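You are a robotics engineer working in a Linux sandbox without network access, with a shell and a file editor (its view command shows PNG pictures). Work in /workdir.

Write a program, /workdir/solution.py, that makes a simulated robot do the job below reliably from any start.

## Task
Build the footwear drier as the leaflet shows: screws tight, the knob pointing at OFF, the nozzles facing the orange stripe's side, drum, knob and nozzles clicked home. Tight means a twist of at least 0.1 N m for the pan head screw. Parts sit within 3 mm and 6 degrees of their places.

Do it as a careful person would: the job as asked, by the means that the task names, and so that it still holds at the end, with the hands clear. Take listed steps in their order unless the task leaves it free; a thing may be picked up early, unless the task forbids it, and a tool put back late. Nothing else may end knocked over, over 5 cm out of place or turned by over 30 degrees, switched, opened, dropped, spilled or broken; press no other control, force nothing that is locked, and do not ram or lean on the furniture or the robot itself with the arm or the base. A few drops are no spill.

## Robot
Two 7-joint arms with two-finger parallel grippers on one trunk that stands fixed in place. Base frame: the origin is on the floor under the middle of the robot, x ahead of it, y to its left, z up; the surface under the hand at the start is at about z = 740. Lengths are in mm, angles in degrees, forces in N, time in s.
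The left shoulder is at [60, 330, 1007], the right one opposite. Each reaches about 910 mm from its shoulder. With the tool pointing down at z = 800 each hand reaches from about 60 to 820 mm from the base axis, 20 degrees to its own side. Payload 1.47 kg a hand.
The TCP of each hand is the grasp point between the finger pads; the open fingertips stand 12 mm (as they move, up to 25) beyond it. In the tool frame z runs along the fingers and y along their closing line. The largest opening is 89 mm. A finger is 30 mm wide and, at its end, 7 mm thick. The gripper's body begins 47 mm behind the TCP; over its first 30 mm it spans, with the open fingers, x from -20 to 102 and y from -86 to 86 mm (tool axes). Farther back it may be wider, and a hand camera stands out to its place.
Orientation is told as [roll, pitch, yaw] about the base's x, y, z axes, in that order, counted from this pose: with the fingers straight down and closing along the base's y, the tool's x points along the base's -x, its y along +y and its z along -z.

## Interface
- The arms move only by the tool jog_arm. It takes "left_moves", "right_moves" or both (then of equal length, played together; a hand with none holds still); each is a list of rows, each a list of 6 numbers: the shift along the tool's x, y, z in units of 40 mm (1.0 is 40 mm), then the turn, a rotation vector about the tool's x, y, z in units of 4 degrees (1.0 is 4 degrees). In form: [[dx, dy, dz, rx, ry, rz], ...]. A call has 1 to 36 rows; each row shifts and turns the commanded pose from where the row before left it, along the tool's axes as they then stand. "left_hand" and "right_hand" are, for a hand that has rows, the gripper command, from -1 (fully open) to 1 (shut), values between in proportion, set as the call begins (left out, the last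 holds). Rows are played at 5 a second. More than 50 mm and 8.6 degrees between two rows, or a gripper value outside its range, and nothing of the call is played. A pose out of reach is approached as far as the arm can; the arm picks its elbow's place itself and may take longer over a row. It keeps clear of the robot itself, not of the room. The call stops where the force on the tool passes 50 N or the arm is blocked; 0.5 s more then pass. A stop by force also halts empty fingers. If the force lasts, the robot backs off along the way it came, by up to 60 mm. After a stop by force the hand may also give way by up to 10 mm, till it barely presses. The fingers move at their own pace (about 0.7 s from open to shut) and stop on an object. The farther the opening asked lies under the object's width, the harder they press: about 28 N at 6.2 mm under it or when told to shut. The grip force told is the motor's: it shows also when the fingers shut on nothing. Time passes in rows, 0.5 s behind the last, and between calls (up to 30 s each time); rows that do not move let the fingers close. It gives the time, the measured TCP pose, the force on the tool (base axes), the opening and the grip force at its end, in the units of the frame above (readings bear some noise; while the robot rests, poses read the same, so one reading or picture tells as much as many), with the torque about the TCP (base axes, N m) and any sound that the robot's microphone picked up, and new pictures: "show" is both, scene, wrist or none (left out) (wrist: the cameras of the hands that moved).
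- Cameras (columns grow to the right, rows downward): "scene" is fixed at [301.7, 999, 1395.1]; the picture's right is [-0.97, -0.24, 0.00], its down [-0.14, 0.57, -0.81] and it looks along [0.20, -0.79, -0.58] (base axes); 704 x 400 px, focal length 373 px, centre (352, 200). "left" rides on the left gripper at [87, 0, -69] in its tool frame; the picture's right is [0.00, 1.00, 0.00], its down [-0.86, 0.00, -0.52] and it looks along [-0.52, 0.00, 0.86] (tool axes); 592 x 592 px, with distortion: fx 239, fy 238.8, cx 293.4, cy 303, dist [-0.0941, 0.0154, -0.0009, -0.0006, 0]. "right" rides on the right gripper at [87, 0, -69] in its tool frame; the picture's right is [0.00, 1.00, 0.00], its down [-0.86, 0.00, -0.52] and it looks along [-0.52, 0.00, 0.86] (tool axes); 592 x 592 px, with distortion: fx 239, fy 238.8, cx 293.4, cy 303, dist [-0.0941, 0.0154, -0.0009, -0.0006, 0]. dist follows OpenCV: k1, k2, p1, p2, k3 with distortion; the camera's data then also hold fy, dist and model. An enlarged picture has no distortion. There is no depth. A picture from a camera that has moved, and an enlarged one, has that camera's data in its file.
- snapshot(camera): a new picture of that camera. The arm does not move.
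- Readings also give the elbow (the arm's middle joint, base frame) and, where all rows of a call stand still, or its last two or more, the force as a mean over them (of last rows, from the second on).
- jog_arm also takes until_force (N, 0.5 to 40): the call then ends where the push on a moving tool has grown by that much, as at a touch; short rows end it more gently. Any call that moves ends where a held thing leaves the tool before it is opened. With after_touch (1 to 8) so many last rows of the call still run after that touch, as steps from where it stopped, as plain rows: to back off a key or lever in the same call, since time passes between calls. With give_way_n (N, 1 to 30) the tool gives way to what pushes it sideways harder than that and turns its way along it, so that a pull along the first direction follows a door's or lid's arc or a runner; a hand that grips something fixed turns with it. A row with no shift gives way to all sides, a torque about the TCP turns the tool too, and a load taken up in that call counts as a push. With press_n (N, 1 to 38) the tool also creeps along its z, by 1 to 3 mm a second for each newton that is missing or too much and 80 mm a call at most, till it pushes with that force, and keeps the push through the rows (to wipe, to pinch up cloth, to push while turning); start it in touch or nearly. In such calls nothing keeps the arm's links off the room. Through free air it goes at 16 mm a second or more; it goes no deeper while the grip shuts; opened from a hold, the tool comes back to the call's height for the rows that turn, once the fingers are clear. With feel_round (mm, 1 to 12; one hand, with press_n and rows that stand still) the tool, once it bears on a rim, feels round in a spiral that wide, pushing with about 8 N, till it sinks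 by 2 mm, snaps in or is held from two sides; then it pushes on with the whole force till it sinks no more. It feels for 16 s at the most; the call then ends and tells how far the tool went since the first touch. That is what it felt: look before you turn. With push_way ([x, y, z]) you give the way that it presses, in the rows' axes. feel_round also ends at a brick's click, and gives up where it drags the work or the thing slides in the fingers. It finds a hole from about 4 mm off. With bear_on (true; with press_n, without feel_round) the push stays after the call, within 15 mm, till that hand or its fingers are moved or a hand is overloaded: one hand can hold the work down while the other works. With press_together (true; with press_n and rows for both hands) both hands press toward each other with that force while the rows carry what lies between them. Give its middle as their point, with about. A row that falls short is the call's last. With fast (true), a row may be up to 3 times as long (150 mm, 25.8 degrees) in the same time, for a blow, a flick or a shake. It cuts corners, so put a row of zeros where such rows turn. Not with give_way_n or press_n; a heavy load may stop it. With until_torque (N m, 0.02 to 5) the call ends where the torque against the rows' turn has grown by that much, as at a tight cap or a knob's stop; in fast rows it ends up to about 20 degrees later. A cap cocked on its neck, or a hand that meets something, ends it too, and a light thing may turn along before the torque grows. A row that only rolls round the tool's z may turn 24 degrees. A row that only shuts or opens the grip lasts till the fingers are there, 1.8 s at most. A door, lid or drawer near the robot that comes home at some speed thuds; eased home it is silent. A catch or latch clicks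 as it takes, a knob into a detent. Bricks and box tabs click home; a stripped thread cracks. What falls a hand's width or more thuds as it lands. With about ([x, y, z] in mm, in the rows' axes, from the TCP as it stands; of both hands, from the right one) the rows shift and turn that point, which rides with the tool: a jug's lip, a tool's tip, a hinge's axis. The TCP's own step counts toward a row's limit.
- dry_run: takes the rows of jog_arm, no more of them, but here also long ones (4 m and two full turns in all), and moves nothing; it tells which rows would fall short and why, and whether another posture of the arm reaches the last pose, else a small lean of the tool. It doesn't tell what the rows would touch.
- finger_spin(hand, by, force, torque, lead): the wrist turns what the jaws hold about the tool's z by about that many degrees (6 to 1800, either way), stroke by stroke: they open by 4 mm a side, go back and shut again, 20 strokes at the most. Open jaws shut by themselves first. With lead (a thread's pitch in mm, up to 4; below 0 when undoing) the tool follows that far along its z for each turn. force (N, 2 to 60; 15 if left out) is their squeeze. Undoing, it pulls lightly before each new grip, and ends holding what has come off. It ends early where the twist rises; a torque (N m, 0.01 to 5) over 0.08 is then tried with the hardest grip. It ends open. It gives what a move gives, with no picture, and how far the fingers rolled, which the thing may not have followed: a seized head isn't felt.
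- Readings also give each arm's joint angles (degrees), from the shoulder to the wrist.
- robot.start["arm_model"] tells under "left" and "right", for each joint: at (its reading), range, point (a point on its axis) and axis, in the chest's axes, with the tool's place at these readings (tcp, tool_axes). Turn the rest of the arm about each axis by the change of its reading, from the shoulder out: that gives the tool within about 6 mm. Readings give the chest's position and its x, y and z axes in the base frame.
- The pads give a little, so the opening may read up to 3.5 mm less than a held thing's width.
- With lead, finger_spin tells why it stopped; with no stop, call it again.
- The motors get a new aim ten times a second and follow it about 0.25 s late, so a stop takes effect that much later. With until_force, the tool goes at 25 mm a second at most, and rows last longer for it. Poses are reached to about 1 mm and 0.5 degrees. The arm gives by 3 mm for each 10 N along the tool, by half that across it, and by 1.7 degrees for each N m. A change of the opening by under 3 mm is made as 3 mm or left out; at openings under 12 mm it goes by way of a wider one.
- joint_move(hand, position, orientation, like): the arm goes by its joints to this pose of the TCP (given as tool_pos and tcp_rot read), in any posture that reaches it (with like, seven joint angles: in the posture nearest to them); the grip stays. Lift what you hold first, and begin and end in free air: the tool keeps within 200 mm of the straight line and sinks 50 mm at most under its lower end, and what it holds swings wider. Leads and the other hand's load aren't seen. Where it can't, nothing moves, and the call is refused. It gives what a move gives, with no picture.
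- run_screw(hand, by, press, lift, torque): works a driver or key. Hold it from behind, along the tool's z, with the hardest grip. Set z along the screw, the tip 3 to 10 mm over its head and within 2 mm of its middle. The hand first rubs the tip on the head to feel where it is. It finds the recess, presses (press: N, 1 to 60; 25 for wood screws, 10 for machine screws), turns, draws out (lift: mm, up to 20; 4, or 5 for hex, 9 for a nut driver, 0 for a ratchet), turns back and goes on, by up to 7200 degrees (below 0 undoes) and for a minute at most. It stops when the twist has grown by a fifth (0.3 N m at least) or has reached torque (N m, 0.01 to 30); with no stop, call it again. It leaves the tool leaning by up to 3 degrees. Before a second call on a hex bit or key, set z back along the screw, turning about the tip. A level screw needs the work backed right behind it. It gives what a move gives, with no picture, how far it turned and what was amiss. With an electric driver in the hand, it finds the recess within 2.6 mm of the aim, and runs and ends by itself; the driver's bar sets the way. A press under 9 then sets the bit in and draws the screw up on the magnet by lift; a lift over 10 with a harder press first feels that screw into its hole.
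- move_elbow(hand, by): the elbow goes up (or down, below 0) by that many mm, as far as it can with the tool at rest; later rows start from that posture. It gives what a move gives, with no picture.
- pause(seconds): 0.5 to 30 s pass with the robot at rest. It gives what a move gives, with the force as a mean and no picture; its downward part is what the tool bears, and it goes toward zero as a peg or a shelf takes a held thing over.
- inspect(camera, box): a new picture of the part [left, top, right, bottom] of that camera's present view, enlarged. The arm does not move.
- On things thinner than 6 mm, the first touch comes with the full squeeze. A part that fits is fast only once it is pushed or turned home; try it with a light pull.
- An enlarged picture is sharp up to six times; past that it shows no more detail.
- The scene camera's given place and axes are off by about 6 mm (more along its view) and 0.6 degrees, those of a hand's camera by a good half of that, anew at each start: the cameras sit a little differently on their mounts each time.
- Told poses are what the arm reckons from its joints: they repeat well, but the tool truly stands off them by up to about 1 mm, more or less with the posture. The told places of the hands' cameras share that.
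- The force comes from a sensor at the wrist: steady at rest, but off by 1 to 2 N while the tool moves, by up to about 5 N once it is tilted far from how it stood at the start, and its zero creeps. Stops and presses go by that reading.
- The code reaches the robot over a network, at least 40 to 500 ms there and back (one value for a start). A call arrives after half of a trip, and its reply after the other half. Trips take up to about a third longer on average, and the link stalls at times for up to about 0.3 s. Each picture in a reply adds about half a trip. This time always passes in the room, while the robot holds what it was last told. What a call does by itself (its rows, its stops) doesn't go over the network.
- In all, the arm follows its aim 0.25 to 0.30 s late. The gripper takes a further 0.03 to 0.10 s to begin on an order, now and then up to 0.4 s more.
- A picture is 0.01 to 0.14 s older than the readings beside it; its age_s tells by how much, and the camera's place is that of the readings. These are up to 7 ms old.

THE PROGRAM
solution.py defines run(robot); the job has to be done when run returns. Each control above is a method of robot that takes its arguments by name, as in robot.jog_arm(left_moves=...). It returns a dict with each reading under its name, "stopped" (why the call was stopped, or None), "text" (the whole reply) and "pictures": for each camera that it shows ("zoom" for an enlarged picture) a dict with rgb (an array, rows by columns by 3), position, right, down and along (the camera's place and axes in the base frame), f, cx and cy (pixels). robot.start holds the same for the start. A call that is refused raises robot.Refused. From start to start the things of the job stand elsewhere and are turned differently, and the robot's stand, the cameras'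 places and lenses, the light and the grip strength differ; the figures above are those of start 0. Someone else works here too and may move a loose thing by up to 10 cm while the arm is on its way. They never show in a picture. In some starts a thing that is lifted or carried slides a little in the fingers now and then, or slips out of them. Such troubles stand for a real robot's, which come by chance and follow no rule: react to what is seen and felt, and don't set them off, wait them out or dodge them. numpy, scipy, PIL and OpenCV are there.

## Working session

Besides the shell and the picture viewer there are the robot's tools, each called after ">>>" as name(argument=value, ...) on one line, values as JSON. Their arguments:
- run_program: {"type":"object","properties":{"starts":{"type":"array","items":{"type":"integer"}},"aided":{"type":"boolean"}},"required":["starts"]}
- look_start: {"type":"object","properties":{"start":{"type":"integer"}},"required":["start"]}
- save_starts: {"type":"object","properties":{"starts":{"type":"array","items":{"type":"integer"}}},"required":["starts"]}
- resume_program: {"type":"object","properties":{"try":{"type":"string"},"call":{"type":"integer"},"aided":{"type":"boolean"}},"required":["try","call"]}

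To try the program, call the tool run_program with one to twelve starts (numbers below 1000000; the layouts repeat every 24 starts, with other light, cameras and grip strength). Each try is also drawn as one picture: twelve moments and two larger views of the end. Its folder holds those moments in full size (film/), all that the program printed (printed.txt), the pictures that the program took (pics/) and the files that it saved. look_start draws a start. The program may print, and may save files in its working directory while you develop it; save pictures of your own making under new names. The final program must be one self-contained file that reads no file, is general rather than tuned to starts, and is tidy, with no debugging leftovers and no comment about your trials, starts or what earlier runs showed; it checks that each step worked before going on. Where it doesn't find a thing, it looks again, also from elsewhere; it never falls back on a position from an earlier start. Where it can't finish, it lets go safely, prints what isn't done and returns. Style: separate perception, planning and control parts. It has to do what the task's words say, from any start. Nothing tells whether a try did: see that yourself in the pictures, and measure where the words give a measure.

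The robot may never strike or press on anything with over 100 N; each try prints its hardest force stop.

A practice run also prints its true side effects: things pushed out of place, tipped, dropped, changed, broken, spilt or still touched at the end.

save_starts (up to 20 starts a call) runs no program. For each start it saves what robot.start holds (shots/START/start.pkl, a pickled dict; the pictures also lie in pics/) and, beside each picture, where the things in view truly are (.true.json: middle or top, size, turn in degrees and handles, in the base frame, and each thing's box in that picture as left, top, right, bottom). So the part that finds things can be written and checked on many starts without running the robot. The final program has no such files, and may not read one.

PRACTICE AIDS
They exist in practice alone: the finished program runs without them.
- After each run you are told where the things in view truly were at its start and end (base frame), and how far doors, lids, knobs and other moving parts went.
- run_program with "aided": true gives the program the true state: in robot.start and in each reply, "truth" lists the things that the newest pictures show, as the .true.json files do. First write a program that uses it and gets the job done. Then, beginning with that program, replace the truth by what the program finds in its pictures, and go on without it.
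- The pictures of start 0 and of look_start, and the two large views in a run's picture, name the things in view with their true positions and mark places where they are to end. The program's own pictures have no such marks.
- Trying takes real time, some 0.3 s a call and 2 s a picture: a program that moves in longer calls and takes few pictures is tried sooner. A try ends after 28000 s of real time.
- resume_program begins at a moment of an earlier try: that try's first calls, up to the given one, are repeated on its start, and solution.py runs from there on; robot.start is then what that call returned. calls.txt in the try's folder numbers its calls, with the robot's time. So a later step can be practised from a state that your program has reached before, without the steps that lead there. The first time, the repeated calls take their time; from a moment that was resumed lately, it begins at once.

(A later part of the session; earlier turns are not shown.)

```bash
cd /workdir; cat dev/src/65*
```

```text
class Seat:
    """The place of a part on a base (a thing, or the part in another seat). Heights count from that place.

    entry   the height at which the part meets the seat's rim
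    loose   the height at which it comes to rest, before it is clicked or screwed home
    let_go  the height at which the fingers leave it to drop in, if they cannot follow it down
    """

    def __init__(self, kind, base, place, entry, loose=0.0, let_go=None):
        self.kind, self._base, self.place = kind, base, place
        self.entry, self.loose, self.let_go = entry, loose, let_go
        self.thing, self.sunk = None, 0.0       # the part in it, and how far that has been screwed in

    @property
    def base(self):
        return self._base.thing if isinstance(self._base, Seat) else self._base

    @property
    def is_filled(self):
        return self.thing is not None and self.thing.base is self.base is not None

    @property
    def is_open(self):
        """Whether it is empty, and on a base that is in its place."""
        on_hand = self._base.is_filled if isinstance(self._base, Seat) else self._base.found
        return on_hand and not self.is_filled

    @property
    def home(self):
        return self.base.pose @ self.place

    @property
    def lowest(self):
        return self.loose if self.let_go is None else self.let_go

    @property
    def target(self):
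        """The pose to which the hand brings the part."""
        return self.home @ shift(z=self.lowest)

    @property
    def rise(self):
        """How far above the target the hand takes its last look."""
        return self.entry - self.lowest + 22

    def holds(self, thing):
        """Whether a part sits in the seat, loose or fast."""
        error = twist_of(inv(self.home) @ self.kind.turned_like(thing.pose, self.home))
        return norm(error[:2]) < 3 and -4 < error[2] < self.loose + 4 and norm(error[3:5]) < (12 if self.let_go else 6)

    def take(self, thing):
        """Notes that the part is in the seat. One that can turn there keeps its heading."""
        yaw = twist_of(inv(self.home) @ thing.pose)[5] if self.kind in (KNOB, NOZZLE) else 0
        self.thing, thing.base = thing, self.base
        thing.local = self.place @ shift(z=0 if thing.fast else self.loose - self.sunk) @ turn(Z, yaw)


class Hands:
    """The skills of the two arms: looking for things, taking them, and putting them in place."""

    SURVEY = {"left": ((380, 700), (620, 580), (400, 420), (660, 300), (400, 130), (620, 60)),
              "right": ((400, -60), (640, -130), (640, -350), (400, -330))}
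    PECKS = [(0, 0), (1, 0), (-1, 0), (0, 1), (0, -1), (2, 0), (-2, 0), (1, 1), (-1, -1), (1, -1), (-1, 1), (3, 0), (-3, 0)]
    TORQUE, RECESS = 0.25, 5                    # N m to which a screw is tightened; how deep the driver sits in its head

    def __init__(self, robot, world):
        self.world, self.arms = world, [Arm(robot, "left"), Arm(robot, "right")]
        self.shunned = []                               # tool poses at which something has gone wrong
        self.pressed = []                               # the parts that have been pressed home
        self.holster_tries = 0                          # how often the screwdriver, as now held, has been taken there
        self.holster = Seat(DRIVER, world.one(JIG), shift(*HOLSTER, 11.5), entry=73)

    def planner(self, thing, **options):
        return Planner(self.world, thing, self.arms, self.shunned, **options)

    # ---- Travelling ----

    def _route(self, arm, goal, opening):
        points = [hand_cloud(round(width))[0][::3] for width in (arm.opening, opening) if width is not None]
        if arm.load is not None:
            points.append(load_points(arm.load.kind, inv(arm.load.local)))
        unseen = max((thing.kind.height for thing in self.world.missing()), default=0)
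        relief = Relief(self.world.besides(arm.load), TABLE + unseen)
        return route(arm.shoulder, relief, arm.aim, goal, np.vstack(points), arm.twist)

    def _follow(self, arm, poses, goal, opening):
        """Straight up, along the poses, and then warily straight down."""
        if gap(arm.aim, poses[0])[0] > 2:
            arm.move(poses[0])
        arm.move(*poses, opening=opening)
        arm.raise_elbow()
        if gap(arm.aim, goal)[0] > 0.5:
            arm.move(goal, until_force=12)

    def park(self, arm):
        if not arm.parked:
            poses = self._route(arm, arm.parking, None)
            if poses is not None:
                try:
                    self._follow(arm, poses, arm.parking, None)
                except Trouble:
                    if arm.bumped or arm.load is not None:
                        raise
            if gap(arm.pose, arm.parking)[0] > 10 or not arm.raise_elbow() or arm.wound_up:
                arm.unwind(arm.parking)
            arm.parked = True

    def travel(self, arm, goal, opening=None):
        """Takes the hand over all things to the goal. The other arm makes room first."""
        for other in self.arms:
            if other is not arm or (arm.wound_up and arm.load is None):
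                self.park(other)
        poses = self._route(arm, goal, opening)
        if poses is None:
            self.park(arm)
            poses = self._route(arm, goal, opening)
        if poses is None:
            raise Trouble(f"the {arm.side} hand has no way to its goal")
        arm.parked = False
        self._follow(arm, poses, goal, opening)

    # ---- Looking ----

    def look(self, arm, *clouds):
        """The hand's view, and enlarged views of the clouds of points."""
        view = arm.look()
        label_colours(view, arm.table_hue)
        self.world.blank_room(view)
        self.world.notice_gone(view)
        return [view] + [enlarged for points in clouds for enlarged in arm.enlarge(view, points)]

    def survey(self, offset=(0, 0), yaw=180):
        """Views of the whole table, for each arm."""
        views = {arm: [] for arm in self.arms}
        for arm in self.arms:
            for place in self.SURVEY[arm.side]:
                pose = pointing_down((*np.add(place, offset), TABLE + 320), yaw, 28)
                if np.isfinite(Posture(arm.shoulder, pose[None]).strain(lenient=1)[0]):
                    self.travel(arm, pose, Arm.WIDEST)
                    views[arm].append(arm.look())
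        return views

    def first_survey(self):
        """Surveys the table, and learns from it how each camera sits and what colour it gives the table."""
        world, by_arm = self.world, self.survey()
        for arm, views in by_arm.items():
            arm.mount = fit_mount(views, arm.mount, arm.opening)
            arm.table_hue = table_hue(views)
            for view in views:
                label_colours(view, arm.table_hue)
        everything = sum(by_arm.values(), [])
        world.outline_table(everything)
        world.discover(everything, (EASEL, CASE, PLATE, RACK))
        for (arm, views), kinds in zip(by_arm.items(), ((CASE, PLATE), (CASE, RACK))):
            bodies = [thing for thing in world.besides() if thing.kind in kinds]
            if bodies:
                arm.mount = arm.mount @ fit_tilt(bodies, views, inv(arm.mount)[:3, 3])
        for view in everything:
            world.blank_room(view)
        for thing in world.besides():
            thing.pose = Search(thing.kind, everything, world.besides(thing)).refine(thing.pose, 2.0)[0]
        return everything

    def later_survey(self, offset=(0, 0), yaw=180):
        by_arm = self.survey(offset, yaw)
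        for arm, views in by_arm.items():
            for view in views:
                label_colours(view, arm.table_hue)
                self.world.blank_room(view)
                self.world.notice_gone(view)
        return sum(by_arm.values(), [])

    def overlook(self, thing, earlier, *clouds):
        """Views of a thing from a good side, other than that of the earlier views."""
        arm, tool = plan_view(self.arms, self.world, thing, [view.eye for view in earlier])
        if arm is None:
            return []
        self.travel(arm, tool, Arm.WIDEST)
        return self.look(arm, *clouds or [thing.corners()])

    def examine(self, thing):
        """Looks closely at where a thing is thought to be, and from further sides as long as doubt remains."""
        views = self.overlook(thing, []) if thing.kind in (CASE, PLATE) else []
        for _ in range(3):
            earlier, before = views[-2:], thing.heart
            views = earlier + self.overlook(thing, earlier)
            if len(views) == len(earlier):
                return
            merit = self.world.locate(thing, views)
            settled, plain = norm(thing.heart - before) < 15, thing.kind.is_at_rest(thing.pose)
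            if (plain and merit > (World.SURE if settled else 0.72)) or (earlier and settled):
                return

    def track_down(self, views):
        """Takes in what the views show of the missing things, and examines the likely places of the rest."""
        case, refuted = self.world.one(CASE), collections.defaultdict(list)
        self.world.discover(views, INVENTORY)
        for thing in self.world.missing():
            for _ in range(6 if thing.kind is SCREW else 2):
                pose, merit = self.world.search(thing, views, away_from(refuted[thing.kind]))
                if merit > 0:
                    thing.pose = pose
                    self.examine(thing)
                    if thing.found:
                        break
                    refuted[thing.kind].append(carry(pose, thing.kind.heart))
            if case.found and not thing.found:
                thing.pose = case.pose @ shift(z=LEDGE)
                self.examine(thing)

    def find_missing(self):
        """Looks for each missing thing where it was last, and then all over the table from new sides."""
        for thing in self.world.missing():
            if thing.local is not None:
                self.examine(thing)
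        for offset, yaw in (((0, 0), 180), ((-30, 90), 150), ((20, -90), 210)):
            if self.world.missing():
                self.track_down(self.later_survey(offset, yaw))
        if self.world.missing():
            raise Trouble(f"the {self.world.missing()[0].kind.name} cannot be found")

    # ---- Taking and putting ----

    def grasp(self, move):
        """Takes hold of a thing. Returns False, without doing so, if it is not where the move expects it."""
        arm, thing = move.arm, move.thing
        with self.shunning(move.start @ move.grip):
            self.travel(arm, shift(z=HOVER) @ move.start @ move.grip, pick_opening(move.width))
            views = self.look(arm, thing.corners())
            if thing.base is None:
                self.world.locate(thing, views)
            elif not self.world.refit(thing, views):
                raise Trouble(f"the {thing.kind.name} is not where it was")
            start = thing.kind.turned_like(thing.pose, move.start)
            distance, angle = gap(start @ shift(*thing.kind.heart), move.start @ shift(*thing.kind.heart))
            if not thing.found or distance > 4 or angle > 5:
                if thing.found and thing.base is None and not thing.kind.is_at_rest(thing.pose):
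                    self.examine(thing)
                return False
            self._descend(arm, thing, start @ move.grip)
            arm.set_opening(0)
            if not -4.5 - 3 * (thing.kind is SCREW) < arm.opening - move.width < 3:
                width = arm.opening
                arm.set_opening(pick_opening(move.width))
                raise Trouble(f"the fingers shut to {width:.0f} mm on the {thing.kind.name}")
        error = twist_of(inv(start @ move.grip) @ arm.pose) * (1, 0, 1, 0, 1, 0)        # the pads settle the rest
        thing.base, thing.local, arm.load = arm, inv(move.grip @ pose_of(error)), thing
        self.holster_tries = 0
        return True

    @contextlib.contextmanager
    def shunning(self, tool):
        """Keeps later plans away from this pose of the tool, if trouble arises."""
        try:
            yield
        except Trouble:
            self.shunned.append(tool)
            raise

    def _descend(self, arm, thing, tool):
        """Lowers the open hand round a thing. Where the fingertips must all but touch the ground, it feels for it."""
        clearance = carry(tool, hand_cloud(round(arm.opening))[0])[:, 2].min() - thing.corners()[:, 2].min()
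        arm.move(shift(z=HOVER - 10) @ tool)
        if clearance < 2 and thing.base is None and not arm.touch(shift(z=2) @ tool, 8, 5):
            if arm.touch(shift(z=-clearance - 2.5) @ tool, 3, 0.5) and arm.pose[2, 3] < tool[2, 3] + 2:
                tool = shift(z=arm.pose[2, 3] + max(clearance, 0.8) - tool[2, 3]) @ tool
        arm.touch(tool, 8, 5)
        if gap(arm.pose, tool)[0] > 3:
            arm.bumped = True
            raise Trouble(f"the hand met something on its way down to the {thing.kind.name}")

    def release(self, arm, base=None):
        """Opens the fingers a little and lifts them clear."""
        arm.load.ride_on(base)
        arm.load = None
        arm.set_opening(release_opening(arm.opening + 1))
        arm.rise(10, stride=5)
        arm.rise(HOVER - 10)

    def deliver(self, move, seat=None):
        """Carries the held thing to the move's goal; if it has slid too far for that, it is set down elsewhere."""
        arm, thing = move.arm, move.thing
        for _ in range(4):
            rise = seat.rise if move.final else HOVER
            self.travel(arm, shift(z=rise) @ move.goal @ move.grip)
            foot = thing.corners()[thing.corners()[:, 2] < thing.corners()[:, 2].min() + 50]
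            views = self.look(arm, np.vstack([foot, foot - move.final * rise * Z]))
            if not self.world.refit_held(thing, views):
                break
            if move.final and not self.world.refit(seat.base, views):
                if seat is self.holster:
                    self.world.locate(seat.base, views)
                raise Trouble(f"the {seat.base.kind.name} is not where it was")
            goal = thing.kind.turned_like(seat.target, move.goal) if move.final else move.goal
            distance, angle = gap(goal @ inv(thing.local), move.goal @ move.grip)
            if distance < 6 and angle < 4:
                return self.insert(arm, seat, goal) if move.final else self.set_down(arm, goal)
            planner = self.planner(thing)
            move = move.final and planner.direct(seat.target, seat.rise) or planner.aside()
            if move is None:
                break
        raise Trouble(f"the {thing.kind.name} sits badly in the fingers")

    def set_down(self, arm, goal):
        """Lowers the held thing till it touches, and lets go. If that is not where it should, it has to be sought."""
        thing, tool = arm.load, goal @ inv(arm.load.local)
        arm.move(shift(z=HOVER - 10) @ tool, until_force=6)
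        for height, force, stride in ((4, 6, 5), (-4, 3, 0.7), (-60, 3, 2)):
            if arm.touch(shift(z=height) @ tool, force, stride):
                break
        as_planned = gap(arm.pose, tool)[0] < 6 and thing.kind.is_at_rest(goal)
        self.release(arm)
        thing.pose, thing.found = goal, as_planned

    def nudge(self, stroke):
        """Pushes or drags a thing with the shut fingertips. It and its neighbours must then be sought anew."""
        arm = stroke.arm
        self.shunned.append(stroke.start)
        self.travel(arm, shift(z=30) @ stroke.start, 0)
        on_top = norm((stroke.start[:3, 3] - stroke.thing.heart)[:2]) < 1
        if arm.touch(shift(z=-8 * on_top) @ stroke.start, 3, 1.5):
            arm.wipe(shift(z=arm.aim[2, 3] - stroke.end[2, 3]) @ stroke.end, 4)
        else:
            arm.touch(stroke.end, 8, 3)
        arm.rise(HOVER)
        for thing in self.world.loose():
            thing.found = norm(thing.heart - stroke.thing.heart) > stroke.thing.shape.radius + 30

    def insert(self, arm, seat, goal):
        """Lowers the held part into its seat, trying round about if it lands on the rim, and checks that it is in."""
        thing, delicate = arm.load, seat.let_go is not None
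        tool, spacing = shift(z=-seat.lowest) @ goal @ inv(thing.local), 1.0 if delicate else 1.8
        sight = unit((thing.heart - carry(arm.pose, arm.mount[:3, 3])) * (1, 1, 0))
        arm.snapped, height = False, seat.entry + 11
        with self.shunning(tool):
            for along, aside in self.PECKS:
                aim = moved(tool, spacing * (along * sight + aside * np.cross(Z, sight)))
                arm.move(shift(z=height + 4) @ aim, stride=10)
                if delicate:
                    arm.touch(shift(z=seat.entry + 3) @ aim, 3, 2)
                    arm.touch(shift(z=seat.lowest) @ aim, 2, 0.5)
                else:
                    arm.touch(shift(z=seat.lowest - 1) @ aim, 4, 1.5)
                    arm.press(6, 2.5)
                height = arm.pose[2, 3] - tool[2, 3]
                if height < seat.entry - max(2.3, 0.3 * (seat.entry - seat.lowest)):
                    break
                arm.rise(4 if delicate else 6, stride=3)
            else:
                raise Trouble(f"the {thing.kind.name} does not go into its seat")
            if not delicate:
                if height > seat.loose + 1:
                    arm.press(14, 3)
                arm.ease()
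                if arm.pose[2, 3] - tool[2, 3] > seat.loose + 4:
                    raise Trouble(f"the {thing.kind.name} sticks above its seat")
            thing.fast = arm.snapped
            self.release(arm)
            seat.take(thing)
            self.confirm(arm, seat)

    def is_seated(self, seat, views):
        """Whether the views show the part in its seat. If they do not seem to, it is looked at from two more sides."""
        thing = seat.thing
        for attempt in range(3):
            if attempt:
                views = self.overlook(thing, views) + views[:2 * (attempt - 1)]
            before = thing.local
            seated = self.world.measure(thing, views) and seat.holds(thing)
            thing.local = thing.local if seated else before
            seat.take(thing)
            if seated:
                return True
        return False

    def confirm(self, arm, seat):
        if not self.is_seated(seat, self.look(arm, seat.thing.corners())):
            raise Trouble(f"the {seat.kind.name} is not in its seat")

    def check(self, stand, seats):
        """Looks whether the case or the jig is still in its place, and all that shows of the parts seated on it."""
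        def showing():
            return (seat for seat in seats
                    if seat.is_filled and seat.thing.rides_on(stand) and not self.world.is_covered(seat.thing))

        views = self.overlook(stand, [], stand.corners(), *(seat.thing.corners() for seat in showing()))
        plate = self.world.one(PLATE)
        if not self.world.refit(plate if plate.base is stand else stand, views[:1]):
            self.examine(stand)
        for seat in showing():
            thing = seat.thing
            zooms = sorted((view for view in views[1:] if view.frames(thing.corners()).all()), key=lambda view: view.focal)
            if stand.found and not self.is_seated(seat, views[:1] + zooms[-1:]):
                thing.ride_on(None)
                self.examine(thing)

    def click(self, seat):
        """Presses a part home with the shut fingertips till it clicks, or for a second time with all force."""
        thing = seat.thing
        arm, tool = plan_press(self.arms, Relief(self.world.besides()), carry(thing.pose, thing.kind.height * Z))
        if arm is None:
            raise Trouble(f"no hand can press on the {thing.kind.name}")
        self.travel(arm, shift(z=25) @ tool, 0)
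        arm.snapped, arm.idle_force = False, 0.0
        arm.move(shift(z=8) @ tool)
        arm.touch(shift(z=-8) @ tool, 3, 1.5)
        for force in (12, 22, 31, 38, 38):
            if not arm.snapped:
                arm.press(force, 2.5)
        arm.ease()
        sunk = tool[2, 3] - arm.pose[2, 3]
        arm.rise(10, stride=5)
        arm.rise(HOVER - 20)
        thing.fast = arm.snapped or (thing in self.pressed and sunk > seat.loose - 2)
        self.pressed.append(thing)
        seat.take(thing)
        self.confirm(arm, seat)
        if not thing.fast:
            raise Trouble(f"the {thing.kind.name} has not clicked")

    def straighten(self, seat):
        """Turns a seated part till it points the right way."""
        thing = seat.thing
        for _ in range(4):
            error = twist_of(inv(thing.pose) @ seat.home)[5]
            if abs(error) < 3:
                return
            move = self.planner(thing).direct(thing.pose @ turn(Z, error), 0)
            if move is None:
                break
            if self.grasp(move):
                try:
                    move.arm.move(thing.pose @ turn(Z, twist_of(inv(thing.pose) @ seat.home)[5]) @ inv(thing.local), stride=2)
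                finally:
                    self.release(move.arm, seat.base)
                self.confirm(move.arm, seat)
        raise Trouble(f"the {thing.kind.name} does not point the right way")

    def drag(self, arm, path):
        """Draws the held case along the path, with the gripped wall a little off the table."""
        case, grip = arm.load, inv(arm.load.local)
        try:
            for pose in path:
                if arm.touch(shift(z=3) @ pose @ grip, 25, 5):
                    break
            arm.touch(shift(z=-3) @ arm.aim, 10, 1)
        finally:
            self.release(arm)
            case.pose = upright(case.pose)
        self.examine(case)

    def drive(self, move, seat):
        """Sets the held screwdriver on a screw and turns it. The screw is fast if it is then tight and down."""
        arm, driver, screw = move.arm, move.thing, seat.thing
        self.travel(arm, shift(z=20) @ move.goal @ move.grip)
        views = self.look(arm, np.vstack([screw.corners(), driver.pose[:3, 3] + 30 * Z]))
        if not self.world.refit_held(driver, views) or not self.world.measure(screw, views):
            raise Trouble("the screw and the screwdriver's tip are not both seen")
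        seat.take(screw)
        plumb = pointing_down((0, 0, 0), heading(-arm.aim[:3, 0]))
        on_head = moved(plumb, carry(screw.pose, SCREW.height * Z) - carry(plumb, driver.local[:3, 3]))
        arm.move(shift(z=15) @ on_head)
        arm.move(shift(z=6) @ on_head, stride=5)
        stopped = next(filter(None, (arm.run_screw(self.TORQUE) for _ in range(8))), "")
        lowest = arm.pose
        arm.rise(8, stride=4)
        arm.rise(22)
        views = self.look(arm, np.vstack([screw.corners(), driver.pose[:3, 3] + 30 * Z]))
        self.world.refit_held(driver, views)
        proud = carry(inv(seat.home) @ lowest, driver.local[:3, 3])[2] + self.RECESS - SCREW.height
        seat.sunk = np.clip(seat.loose - proud, 0, seat.loose)
        seat.take(screw)
        screw.fast = self.world.measure(screw, views) and "grown" in stopped and proud < 2.5
        seat.take(screw)

    def free(self, arm):
        """Leaves the hand empty: the screwdriver goes back to its holster, a part onto the table."""
        thing = arm.load
        if thing is None:
            return
        arm.pause()
        if arm.is_empty():
            arm.load = None
            return self.world.lose(thing)
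        seen = self.world.refit_held(thing, self.look(arm, thing.corners()))
        planner = self.planner(thing)
        if thing.kind is DRIVER and seen and self.holster.is_open and self.holster_tries < 3:
            move = planner.direct(self.holster.target, self.holster.rise)
            if move:
                self.holster_tries += 1
                return self.deliver(move, self.holster)
        move = planner.aside() or planner.anyhow()
        if move is None:
            raise Trouble(f"there is no room to set the {thing.kind.name} down")
        self.travel(arm, shift(z=HOVER) @ move.goal @ move.grip)
        self.set_down(arm, move.goal)
        thing.found &= seen

    def back_off(self):
        """Lifts the hands that have run into something. Returns whether there were any."""
        bumped = [arm for arm in self.arms if arm.bumped]
        for arm in bumped:
            with contextlib.suppress(Trouble):
                arm.rise(40, stride=10)
            arm.bumped = False
        return bool(bumped)
```

```bash
cd /workdir; cat dev/src/35* 
```

```text
# Each colour's hues, as the logarithms of red to green and of blue to green, counted from the table's own.
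HUES = {"table": [(0, 0), (-0.06, 0.05)], "grey": [(0.09, -0.06), (0.15, -0.15)],
        "blue": [(-0.2, 0.2), (-0.35, 0.33)], "purple": [(0.22, 0.22), (0.38, 0.42)],
        "red": [(0.5, -0.12), (0.9, -0.15)], "green": [(-0.08, -0.26), (-0.3, -0.42)],
        "yellow": [(0.19, -0.6), (0.27, -1.0), (0.33, -1.6)], "wood": [(0.33, -0.42), (0.42, -0.55)],
        "orange": [(0.58, -0.72), (0.66, -0.95), (0.9, -1.4)]}
COLOURS = [*HUES, "dark", "pale", "shade", "beyond"]


def is_one_of(labels, colours):
    wanted = sum(1 << COLOURS.index(colour) for colour in set(colours))
    return (np.uint16(wanted) >> labels) & 1 > 0


def hues_of(view):
    """For each pixel its hue and the logarithm of its brightness."""
    logs = np.log(cv2.GaussianBlur(view.rgb.astype(np.float32), (0, 0), 0.7) + 8)
    return logs[..., ::2] - logs[..., 1:2], logs.mean(2)


def table_hue(views):
    """The commonest hue on the middle of the table."""
    points = box(np.arange(450, 780, 8), np.arange(-300, 700, 8), (TABLE,))
    hues = np.vstack([view.sample(hues_of(view)[0], points[view.sees(points)]) for view in views])
    centre = np.median(hues, axis=0)
    return np.median(hues[norm(hues - centre, axis=1) < 0.06], axis=0)


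def label_colours(view, table):
    """Gives each pixel a colour. Greys are graded by their brightness against the table's."""
    hues, light = hues_of(view)
    owners = np.array([index for index, group in enumerate(HUES.values()) for _ in group], np.uint8)
    known = np.vstack(list(HUES.values())) + table
    labels = owners[(hues @ (2 * known.T) - (known ** 2).sum(1)).argmax(2)]
    bare = is_one_of(labels, ["table"])
    light = light - (np.percentile(light[bare], 60) if bare.mean() > 0.05 else np.log(150))
    level = np.clip(100 * light + 170, 0, 255).astype(np.uint8)
    speck = bare & (cv2.absdiff(level, cv2.medianBlur(level, 2 * int(view.focal[0] / 32) + 1)) > 11)
    labels[speck] = COLOURS.index("grey")
    grey, bare = is_one_of(labels, ["grey"]), bare & ~speck
    labels[grey & (light > 0.1)] = COLOURS.index("pale")
    labels[bare & (light < -0.35)] = COLOURS.index("shade")
    labels[(grey & (light < -0.4)) | (bare & (light < -0.9))] = COLOURS.index("dark")
    view.labels = labels


def covered(view, *clouds):
    """The pixels within the outlines of clouds of points."""
    mask = np.zeros(view.rgb.shape[:2], np.uint8)
    for points in clouds:
        points = points[view.depth(points) > 0.3 * norm(points - view.eye, axis=1)]
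        if len(points) > 2:
            cv2.fillConvexPoly(mask, cv2.convexHull(np.rint(view.project(points)).astype(np.int32)), 1)
    return mask


def silhouette(body, view):
    return covered(view, *(carry(body.pose, solid.frame_points) for solid in body.shape.solids))


def grown(mask, pixels):
    return cv2.dilate(mask, np.ones((2 * pixels + 1,) * 2, np.uint8)) > 0


def explained(view, things):
    """The pixels that the hands, the known things and their shadows, or the room beyond the table account for."""
    mask = is_one_of(view.labels, ["beyond"])
    for screen in view.screens:
        mask |= grown(silhouette(screen, view), 2)
    for thing in things:
        shown = silhouette(thing, view)
        left, top, width, height = cv2.boundingRect(shown)
        part = np.s_[max(top - 9, 0):top + height + 9, max(left - 9, 0):left + width + 9]
        shown, labels = shown[part], view.labels[part]
        mask[part] |= grown(shown, 2) & is_one_of(labels, thing.kind.colours + thing.kind.also)
        mask[part] |= grown(shown, 2) & grown(1 - shown, 2) & is_one_of(labels, ("grey", "pale", "wood"))
        mask[part] |= grown(shown, 5) & grown(1 - shown, 2) & is_one_of(labels, ["dark"])
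        mask[part] |= grown(shown, 8) & is_one_of(labels, ["shade"])
    return mask


class Search:
    """Looks for one kind of thing among the known ones, by how well its skin falls on pixels of its colours."""

    def __init__(self, kind, views, known, riders=()):
        self.kind, self.views, self.known, self.riders = kind, views, known, riders       # riders: in the thing's frame
        self.labelled = [view for view in views if view.labels is not None]
        self.free = [self._free(view) for view in self.labelled]
        self.skin = self._worth(kind.colours)
        self.marks = kind.marks and self._worth(kind.marks[1].split())

    def _free(self, view):
        """How far each pixel is free to show the thing. What has the drier's colours may still lie on the drier."""
        drier = [thing for thing in self.known if thing.kind in (CASE, PLATE)]
        others = [thing for thing in self.known if thing not in drier]
        return np.where(explained(view, drier), np.float32(0.35), np.float32(1)) * ~explained(view, others)

    def _worth(self, colours):
        """For each view, what each pixel says for the thing (real part), and that it was seen (imaginary part)."""
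        maps = [np.where(is_one_of(view.labels, colours), 1.0, np.where(is_one_of(view.labels, ["table"]), -1, -0.3))
                for view in self.labelled]
        return [(cv2.GaussianBlur(worth * mask, (0, 0), 0.8) + 1j * (0.5 + 0.5 * mask)).astype(np.complex64)
                for worth, mask in zip(maps, self.free)]

    def _mean(self, maps, points):
        total, points = np.zeros(len(points), complex), points.astype(np.float32)
        middles = points[:, :8].mean(1)
        for view, worth in zip(self.labelled, maps):
            near = np.flatnonzero(view.frames(middles, -60))
            total[near] += view.sample(worth, points[near]).mean(1)
        return total.real / (total.imag + 0.2)

    def score(self, poses, detail):
        """From -1 (bare table) to 1 for each pose, judged by so many points. Its colours must end round about."""
        if len(poses) > 3000:
            return np.concatenate([self.score(half, detail) for half in np.array_split(poses, 2)])
        skin = self.kind.shape.skin[:detail]
        score = self._mean(self.skin, carry_all(poses, skin))
        if self.marks:
            score = 0.6 * score + 0.4 * self._mean(self.marks, carry_all(poses, self.kind.marks[0]))
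        if self.kind is EASEL:
            return score
        spokes = skin[::3] - self.kind.heart
        around = self._mean(self.skin, carry_all(poses, self.kind.heart + 1.4 * spokes + 8 * unit(spokes)))
        return score - np.clip(around - 0.2, 0, 0.3 if self.kind in PIPES else 1)

    def _likely(self, hearts, most):
        """The places that show its colours best, within a ring that does not. A screw must be a speck on its own."""
        worth = self._mean(self.skin, hearts[:, None])
        hearts, worth = hearts[worth > 0.1], worth[worth > 0.1]
        ring = np.transpose([self._mean(self.skin, hearts[:, None] + spoke)
                             for spoke in lathe((1.5 * self.kind.shape.radius, 0), sides=16)])
        contrast = worth - np.maximum(ring.max(1) if self.kind is SCREW else ring.mean(1), -0.3)
        best = np.argsort(-contrast)[:most]
        return hearts[best[(contrast[best] > 0.15) | (self.kind is not SCREW)]]

    def _resting(self, spots):
        """Poses at rest on the table, or on a deck of a known thing, at the spots that show its colours."""
        floors = [spots]
        for thing in self.known:
            for deck in thing.kind.decks:
                raised = spots + (thing.pose[2, 3] + deck - TABLE) * Z
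                floors.append(raised[thing.depth_of(raised - 3 * Z) > -3])
                floors[0] = floors[0][thing.depth_of(floors[0] + 3 * Z) < 2.5]
        floors, rests = np.vstack(floors), self.kind.rests
        heights = np.round(carry_all(rests, self.kind.heart[None])[:, 0, 2])
        return np.vstack([shifted(rests[heights == height], self._likely(floors + height * Z, 30000 // len(rests)) - height * Z)
                          for height in np.unique(heights)])

    def _climb(self, poses, step):
        """Shifts and turns each pose on its floor, uphill in ever smaller steps."""
        ways = np.eye(6)[[0, 1, 5]]
        for size in (0.7, 0.7, 0.5, 0.5, 0.35, 0.35, 0.25, 0.15):
            twists = np.vstack([np.zeros(6), ways, -ways]) * size * (step, step, 0, 0, 0, 10)
            trials = np.array([varied(pose, carry(pose, self.kind.heart), twists) for pose in poses])
            scores = self.score(trials.reshape(-1, 4, 4), 200).reshape(len(poses), -1)
            poses = trials[np.arange(len(poses)), scores.argmax(1)]
        return poses, scores.max(1)

    def _distinct(self, poses, scores, most):
        """The best poses that differ from each other in place or in turn."""
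        kept = []
        for _ in range(most):
            if len(poses):
                kept.append(poses[scores.argmax()])
                hearts = carry_all(np.r_[kept[-1:], poses], self.kind.heart[None])[:, 0]
                alike = np.einsum("sij,nij->ns", (kept[-1] @ self.kind.spins)[:, :3, :3], poses[:, :3, :3]).max(1)
                apart = norm((hearts[1:] - hearts[0]) / (0.4 * self.kind.shape.radius, 0.4 * self.kind.shape.radius, 6), axis=1)
                other = (apart > 1) | (alike < 2.85)
                poses, scores = poses[other], (scores - 0.04 * (apart < 3))[other]
        return np.array(kept)

    def _fits_in(self, pose):
        """Whether the thing would neither stick in something there nor, if it is a screw, hang in the air."""
        skin = carry(pose, self.kind.shape.skin[:300])
        depths = np.max([TABLE - skin[:, 2]] + [thing.depth_of(skin) for thing in self.known], axis=0)
        return (skin[:, 2].min() > TABLE - 4 and np.mean(depths[skin[:, 2] > skin[:, 2].mean()] > 2) < 0.1
                and (self.kind is not SCREW or depths.max() > -4))

    def refine(self, pose, slip):
        """Fits the edges, starting from a pose that may be off by slip (mm). Returns a pose and its merit (0 to 1)."""
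        spin = np.degrees(slip / self.kind.shape.radius)
        level = self.kind.is_at_rest(pose, 0.5)
        leeway = (slip, slip, 0.3, 0.01, 0.01, spin) if level else (slip, slip, slip, spin, spin, spin)
        riders = [Body(rider.shape, pose @ rider.pose) for rider in self.riders]
        pose, support = fit(Body(self.kind.shape, pose), self.views, leeway, self.known, riders=riders)
        return pose, support if riders else self._merit(pose, support)

    def _merit(self, pose, support):
        """Weighs colours and edges. Where a part is hidden, or looks like what is behind it, edges of its own must tell."""
        colour, skin = self.score(pose[None], 200)[0], carry(pose, self.kind.shape.skin[:60])
        if self.kind.decks or self.kind is EASEL:
            return 0.35 * colour + 0.65 * support
        seen = np.array([view.sees(skin, self.known) for view in self.labelled])
        alike = np.array([is_one_of(view.sample(view.labels, skin), self.kind.colours) & (view.sample(free, skin) < 1)
                          for view, free in zip(self.labelled, self.free)])
        blending, support = (alike | ~seen).all(0).mean(), support * min(1, seen.any(0).mean() / 0.7)
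        if blending > 0.2:
            support += blending * (1.2 * (support - 0.48) - 1.5 * max(0, 0.22 - self._own_edges(pose[None], 2)[0]))
        return 0.35 * colour + 0.65 * support

    def fields(self):
        return [EdgeField(view, self.known) for view in self.labelled]

    def _own_edges(self, poses, level, detail=60):
        """How well the edges that no known thing accounts for fit each of these poses, which are turned much alike."""
        scores = []
        for field in self.fields:
            if field.view.frames(carry(poses[0], self.kind.heart), -40) or len(poses) > 1:
                points, ways = self.kind.shape.outline(carry(inv(poses[0]), field.view.eye))
                some = np.linspace(0, len(points) - 1, detail).astype(int)
                scores.append(field.score(poses, points[some], ways[some], level))
        return np.mean(scores or [np.zeros(len(poses))], axis=0)

    def _spots(self, region, step):
        spots = box(np.arange(250, 940 + self.kind.shape.radius, step), np.arange(-600, 1000, step), (TABLE,))
        return spots[region(spots)]

    def guesses(self, region):
        """Poses within the region that its colours speak for, and how far (mm) they may be off."""
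        step = max(2.5, self.kind.shape.radius / 6)
        poses = self._resting(self._spots(region, step))
        if not len(poses):
            return [], 0
        poses, scores = self._climb(self._distinct(poses, self.score(poses, 50), 20), step)
        possible = region(carry_all(poses, self.kind.heart[None])[:, 0]) & [self._fits_in(pose) for pose in poses]
        slack, most = (0.4, 14) if self.kind is SCREW else (0.2, 6)
        keep = possible & (scores > scores.max(where=possible, initial=0) - slack)
        return self._distinct(poses[keep], scores[keep], most), max(1.5, step / 4)

    def best(self, region):
        """The likeliest pose within the region (a test of points on the table) and its merit."""
        poses, slip = self.guesses(region)
        results = [self.refine(pose, slip) for pose in poses]
        return max(results + [(np.eye(4), 0.0)], key=lambda result: result[1] - 0.04 * (result[0][2, 2] < 0.9))


class EdgeField:
    """The edges in a view that no known thing accounts for, as complex numbers with twice their normals' angles."""

    BLURS = (5.0, 3.0, 1.5)

    def __init__(self, view, known=()):
        self.view = view
        image = cv2.GaussianBlur(view.rgb.astype(np.float32), (0, 0), 0.8)
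        squares = ((cv2.Sobel(image, -1, 1, 0) + 1j * cv2.Sobel(image, -1, 0, 1)) ** 2).sum(2)
        drawn = np.zeros(squares.shape, np.uint8)
        for body in known:
            points = carry(body.pose, body.shape.outline(carry(inv(body.pose), view.eye))[0])
            columns, rows = np.rint(view.project(points[view.sees(points, known)])).astype(int).T
            drawn[rows, columns] = 1
        field = squares / (np.abs(squares) + 40 ** 2) * ~(explained(view, ()) | grown(drawn, 2))
        self.levels = [((cv2.GaussianBlur(field.real, (0, 0), blur) + 1j * cv2.GaussianBlur(field.imag, (0, 0), blur))
                        * np.hypot(blur, 1.2) / 1.6).astype(np.complex64) for blur in self.BLURS]

    def score(self, poses, points, ways, level):
        """From -1 to 1: how well each pose lays the points, whose edges run the given ways, on edges."""
        if len(poses) > 2000:
            return np.concatenate([self.score(half, points, ways, level) for half in np.array_split(poses, 2)])
        points, ends = (carry_all(np.float32(poses), np.float32(cloud)) for cloud in (points, points + ways))
        return -self.view.sample_along(self.levels[level], points, ends).real.mean(1)


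def ascend(rate, pose, pivot, spread, trials):
    """Improves a pose by random changes of ever smaller size. Poses are rated at a level of blur."""
    for level, size in ((0, 1), (0, 0.7), (0, 0.5), (1, 0.4), (1, 0.3), (1, 0.2), (2, 0.15), (2, 0.1)):
        poses = varied(pose, carry(pose, pivot), GUESSES[:trials] * spread * size)
        scores = rate(poses, level)
        pose = poses[scores.argmax()]
    return pose, scores.max()


@functools.cache
def orientations(kind):
    """Poses with the heart at the origin that cover all the ways in which a thing may be turned."""
    round_ = len(kind.spins) >= len(ROUND)
    step = np.clip(np.degrees(8 / kind.shape.radius), 7, 18) if round_ else 18
    heights = np.arange(1 - 1e-3, 0 if kind in PIPES else -1, -np.radians(step) ** 2 / (2 * np.pi))
    axes = [np.sqrt(1 - z * z) * bearing(137.508 * index) + z * Z for index, z in enumerate(heights)]
    spins = [0] if round_ else np.arange(0, 360 / len(kind.spins) - 1, 45 if kind is KNOB else 22.5)
    return np.array([swing(Z, axis) @ turn(Z, spin) @ shift(*-kind.heart) for axis in axes for spin in spins])


class FallenSearch(Search):
    """Looks for a thing that may lean on the known ones in any way, by its colours and by its edges."""

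    BUDGET = 600_000                            # poses that are tried

    def __init__(self, kind, views, known):
        super().__init__(kind, views, known)
        self.ground = Relief([thing for thing in known if thing.kind is not NOZZLE or thing.base is None])
        shape = kind.shape
        self.core = np.float32(shape.centre + (shape.skin - shape.centre) * (1 - 6 / np.ptp(shape.corners, axis=0)))

    def _hovering(self, poses, detail):
        """How far each pose stands above what is under it."""
        return self.ground.room(carry_all(np.float32(poses), self.core[:detail]), Relief.CLOSE)[0] - 2.4

    def _rate(self, poses, level):
        astray = np.clip(0.03 * (np.abs(self._hovering(poses, 200)) - 2.5), 0, 0.25)
        return self.score(poses, 60) + self._own_edges(poses, level) - astray

    def guesses(self, region):
        turns, radius = orientations(self.kind), self.kind.shape.radius
        step = np.clip(radius / 6, 3, 6)
        spots = self._spots(region, step)
        spots[:, 2] -= self.ground.room(spots[:, None], Relief.CLOSE)[0]
        worth = np.max([self._mean(self.skin, (spots + share * radius * Z)[:, None]) for share in (0.15, 0.4, 0.7, 1)], axis=0)
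        spots = spots[np.argsort(-worth)[:min(self.BUDGET // len(turns), (worth > 0.1).sum())]]
        if not len(spots):
            return [], 0
        poses, scores = [], []
        for turned in turns:
            trials = moved(turned, spots)
            trials[:, 2, 3] -= self._hovering(trials, 50)
            rates = self.score(trials, 20) + self._own_edges(trials, 0, 20)
            best = np.argsort(-rates)[:12]
            poses.append(trials[best])
            scores.append(rates[best])
        spread = np.repeat((step, np.clip(np.degrees(step / radius), 5, 14)), 3)
        climbed = [ascend(self._rate, pose, self.kind.heart, spread, 80)
                   for pose in self._distinct(np.vstack(poses), np.concatenate(scores), 30)]
        climbed = [(pose, score) for pose, score in climbed if self._fits_in(pose) and self._is_borne(pose, 7)]
        return self._distinct(*map(np.array, zip(*climbed)), 8) if climbed else [], 1.5

    def _is_borne(self, pose, slack):
        """Whether the thing's heart lies between the points at which it touches, and one of these is on a known thing."""
        skin = carry(pose, self.kind.shape.skin[:600])
        leaning = np.max([np.full(len(skin), -np.inf)] + [thing.depth_of(skin) for thing in self.known], axis=0) > -slack
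        touching = skin[leaning | (skin[:, 2] < TABLE + slack)] - carry(pose, self.kind.heart)
        reach = (touching @ lathe((1, 0), sides=16).T).max(0, initial=-np.inf)
        return reach.min() > -slack and (leaning.any() or self.kind.is_at_rest(pose, 2 * slack))

    def refine(self, pose, slip):
        """As a rule a thing rests level on a floor; where it does not, it must be borne and its merit counts for less."""
        pose, merit = super().refine(pose, slip)
        level = self.kind.levelled(pose)
        floors = [TABLE] + [thing.pose[2, 3] + deck for thing in self.known for deck in thing.kind.decks]
        drop = min(carry(level, self.kind.shape.corners)[:, 2].min() - np.array(floors), key=abs)
        results = [(pose, (merit - 0.06) * self._is_borne(pose, 5))]
        if gap(pose, level)[1] < 20 and abs(drop) < 6:
            results.append(super().refine(shift(z=-drop) @ level, 2.0))
        return max(results, key=lambda result: result[1])


def chase(shape, views, former, tilting):
    """Likely poses of a large thing that has been pushed by up to 12 cm, and perhaps tilted, from its upper rims."""
    rims = np.random.default_rng(0).permutation(shape.edges[shape.creases & (np.abs(shape.edges[:, 5]) < 0.1)])
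    rims = rims[~Body(shape, np.eye(4)).hides(1e4 * Z, rims[:, :3])]
    fields = [EdgeField(view) for view in views]

    def rate(poses, level, detail=200):
        return sum(field.score(poses, rims[:detail, :3], rims[:detail, 3:6], level) for field in fields)

    steps = box(np.arange(-120, 121, 8), np.arange(-120, 121, 8), (0, 14)[:1 + tilting])
    turned = np.array([about(carry(former, shape.centre), turn(Z, yaw)) @ former for yaw in range(-48, 49, 4)])
    poses = shifted(turned, steps[norm(steps[:, :2], axis=1) < 125])
    scores = rate(poses, 0, 100)
    for _ in range(8):
        pose = poses[scores.argmax()]
        scores[np.abs((poses - pose)[:, :2] / (0.12, 0.12, 1, 14)).max((1, 2)) < 1] = -np.inf
        yield ascend(rate, pose, shape.centre, (8, 8, 9 * tilting, 6 * tilting, 6 * tilting, 4), 300)[0]


def table_outline(views):
    """The corners of the table top, seen from above."""
    xs, ys = np.arange(150, 1400, 6), np.arange(-800, 1300, 6)
    points = box(xs, ys, (TABLE,))
    bare = sum(view.sample(is_one_of(view.labels, ["table", "shade"]), points) for view in views) > 0
    bare = cv2.morphologyEx(bare.reshape(len(xs), -1).astype(np.uint8), cv2.MORPH_OPEN, np.ones((9, 9), np.uint8))
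    _, parts, sizes, _ = cv2.connectedComponentsWithStats(bare)
    large = 1 + np.flatnonzero(sizes[1:, 4] > 0.1 * sizes[1:, 4].max())
    return cv2.boxPoints(cv2.minAreaRect(points[np.isin(parts.ravel(), large), :2].astype(np.float32)))
```

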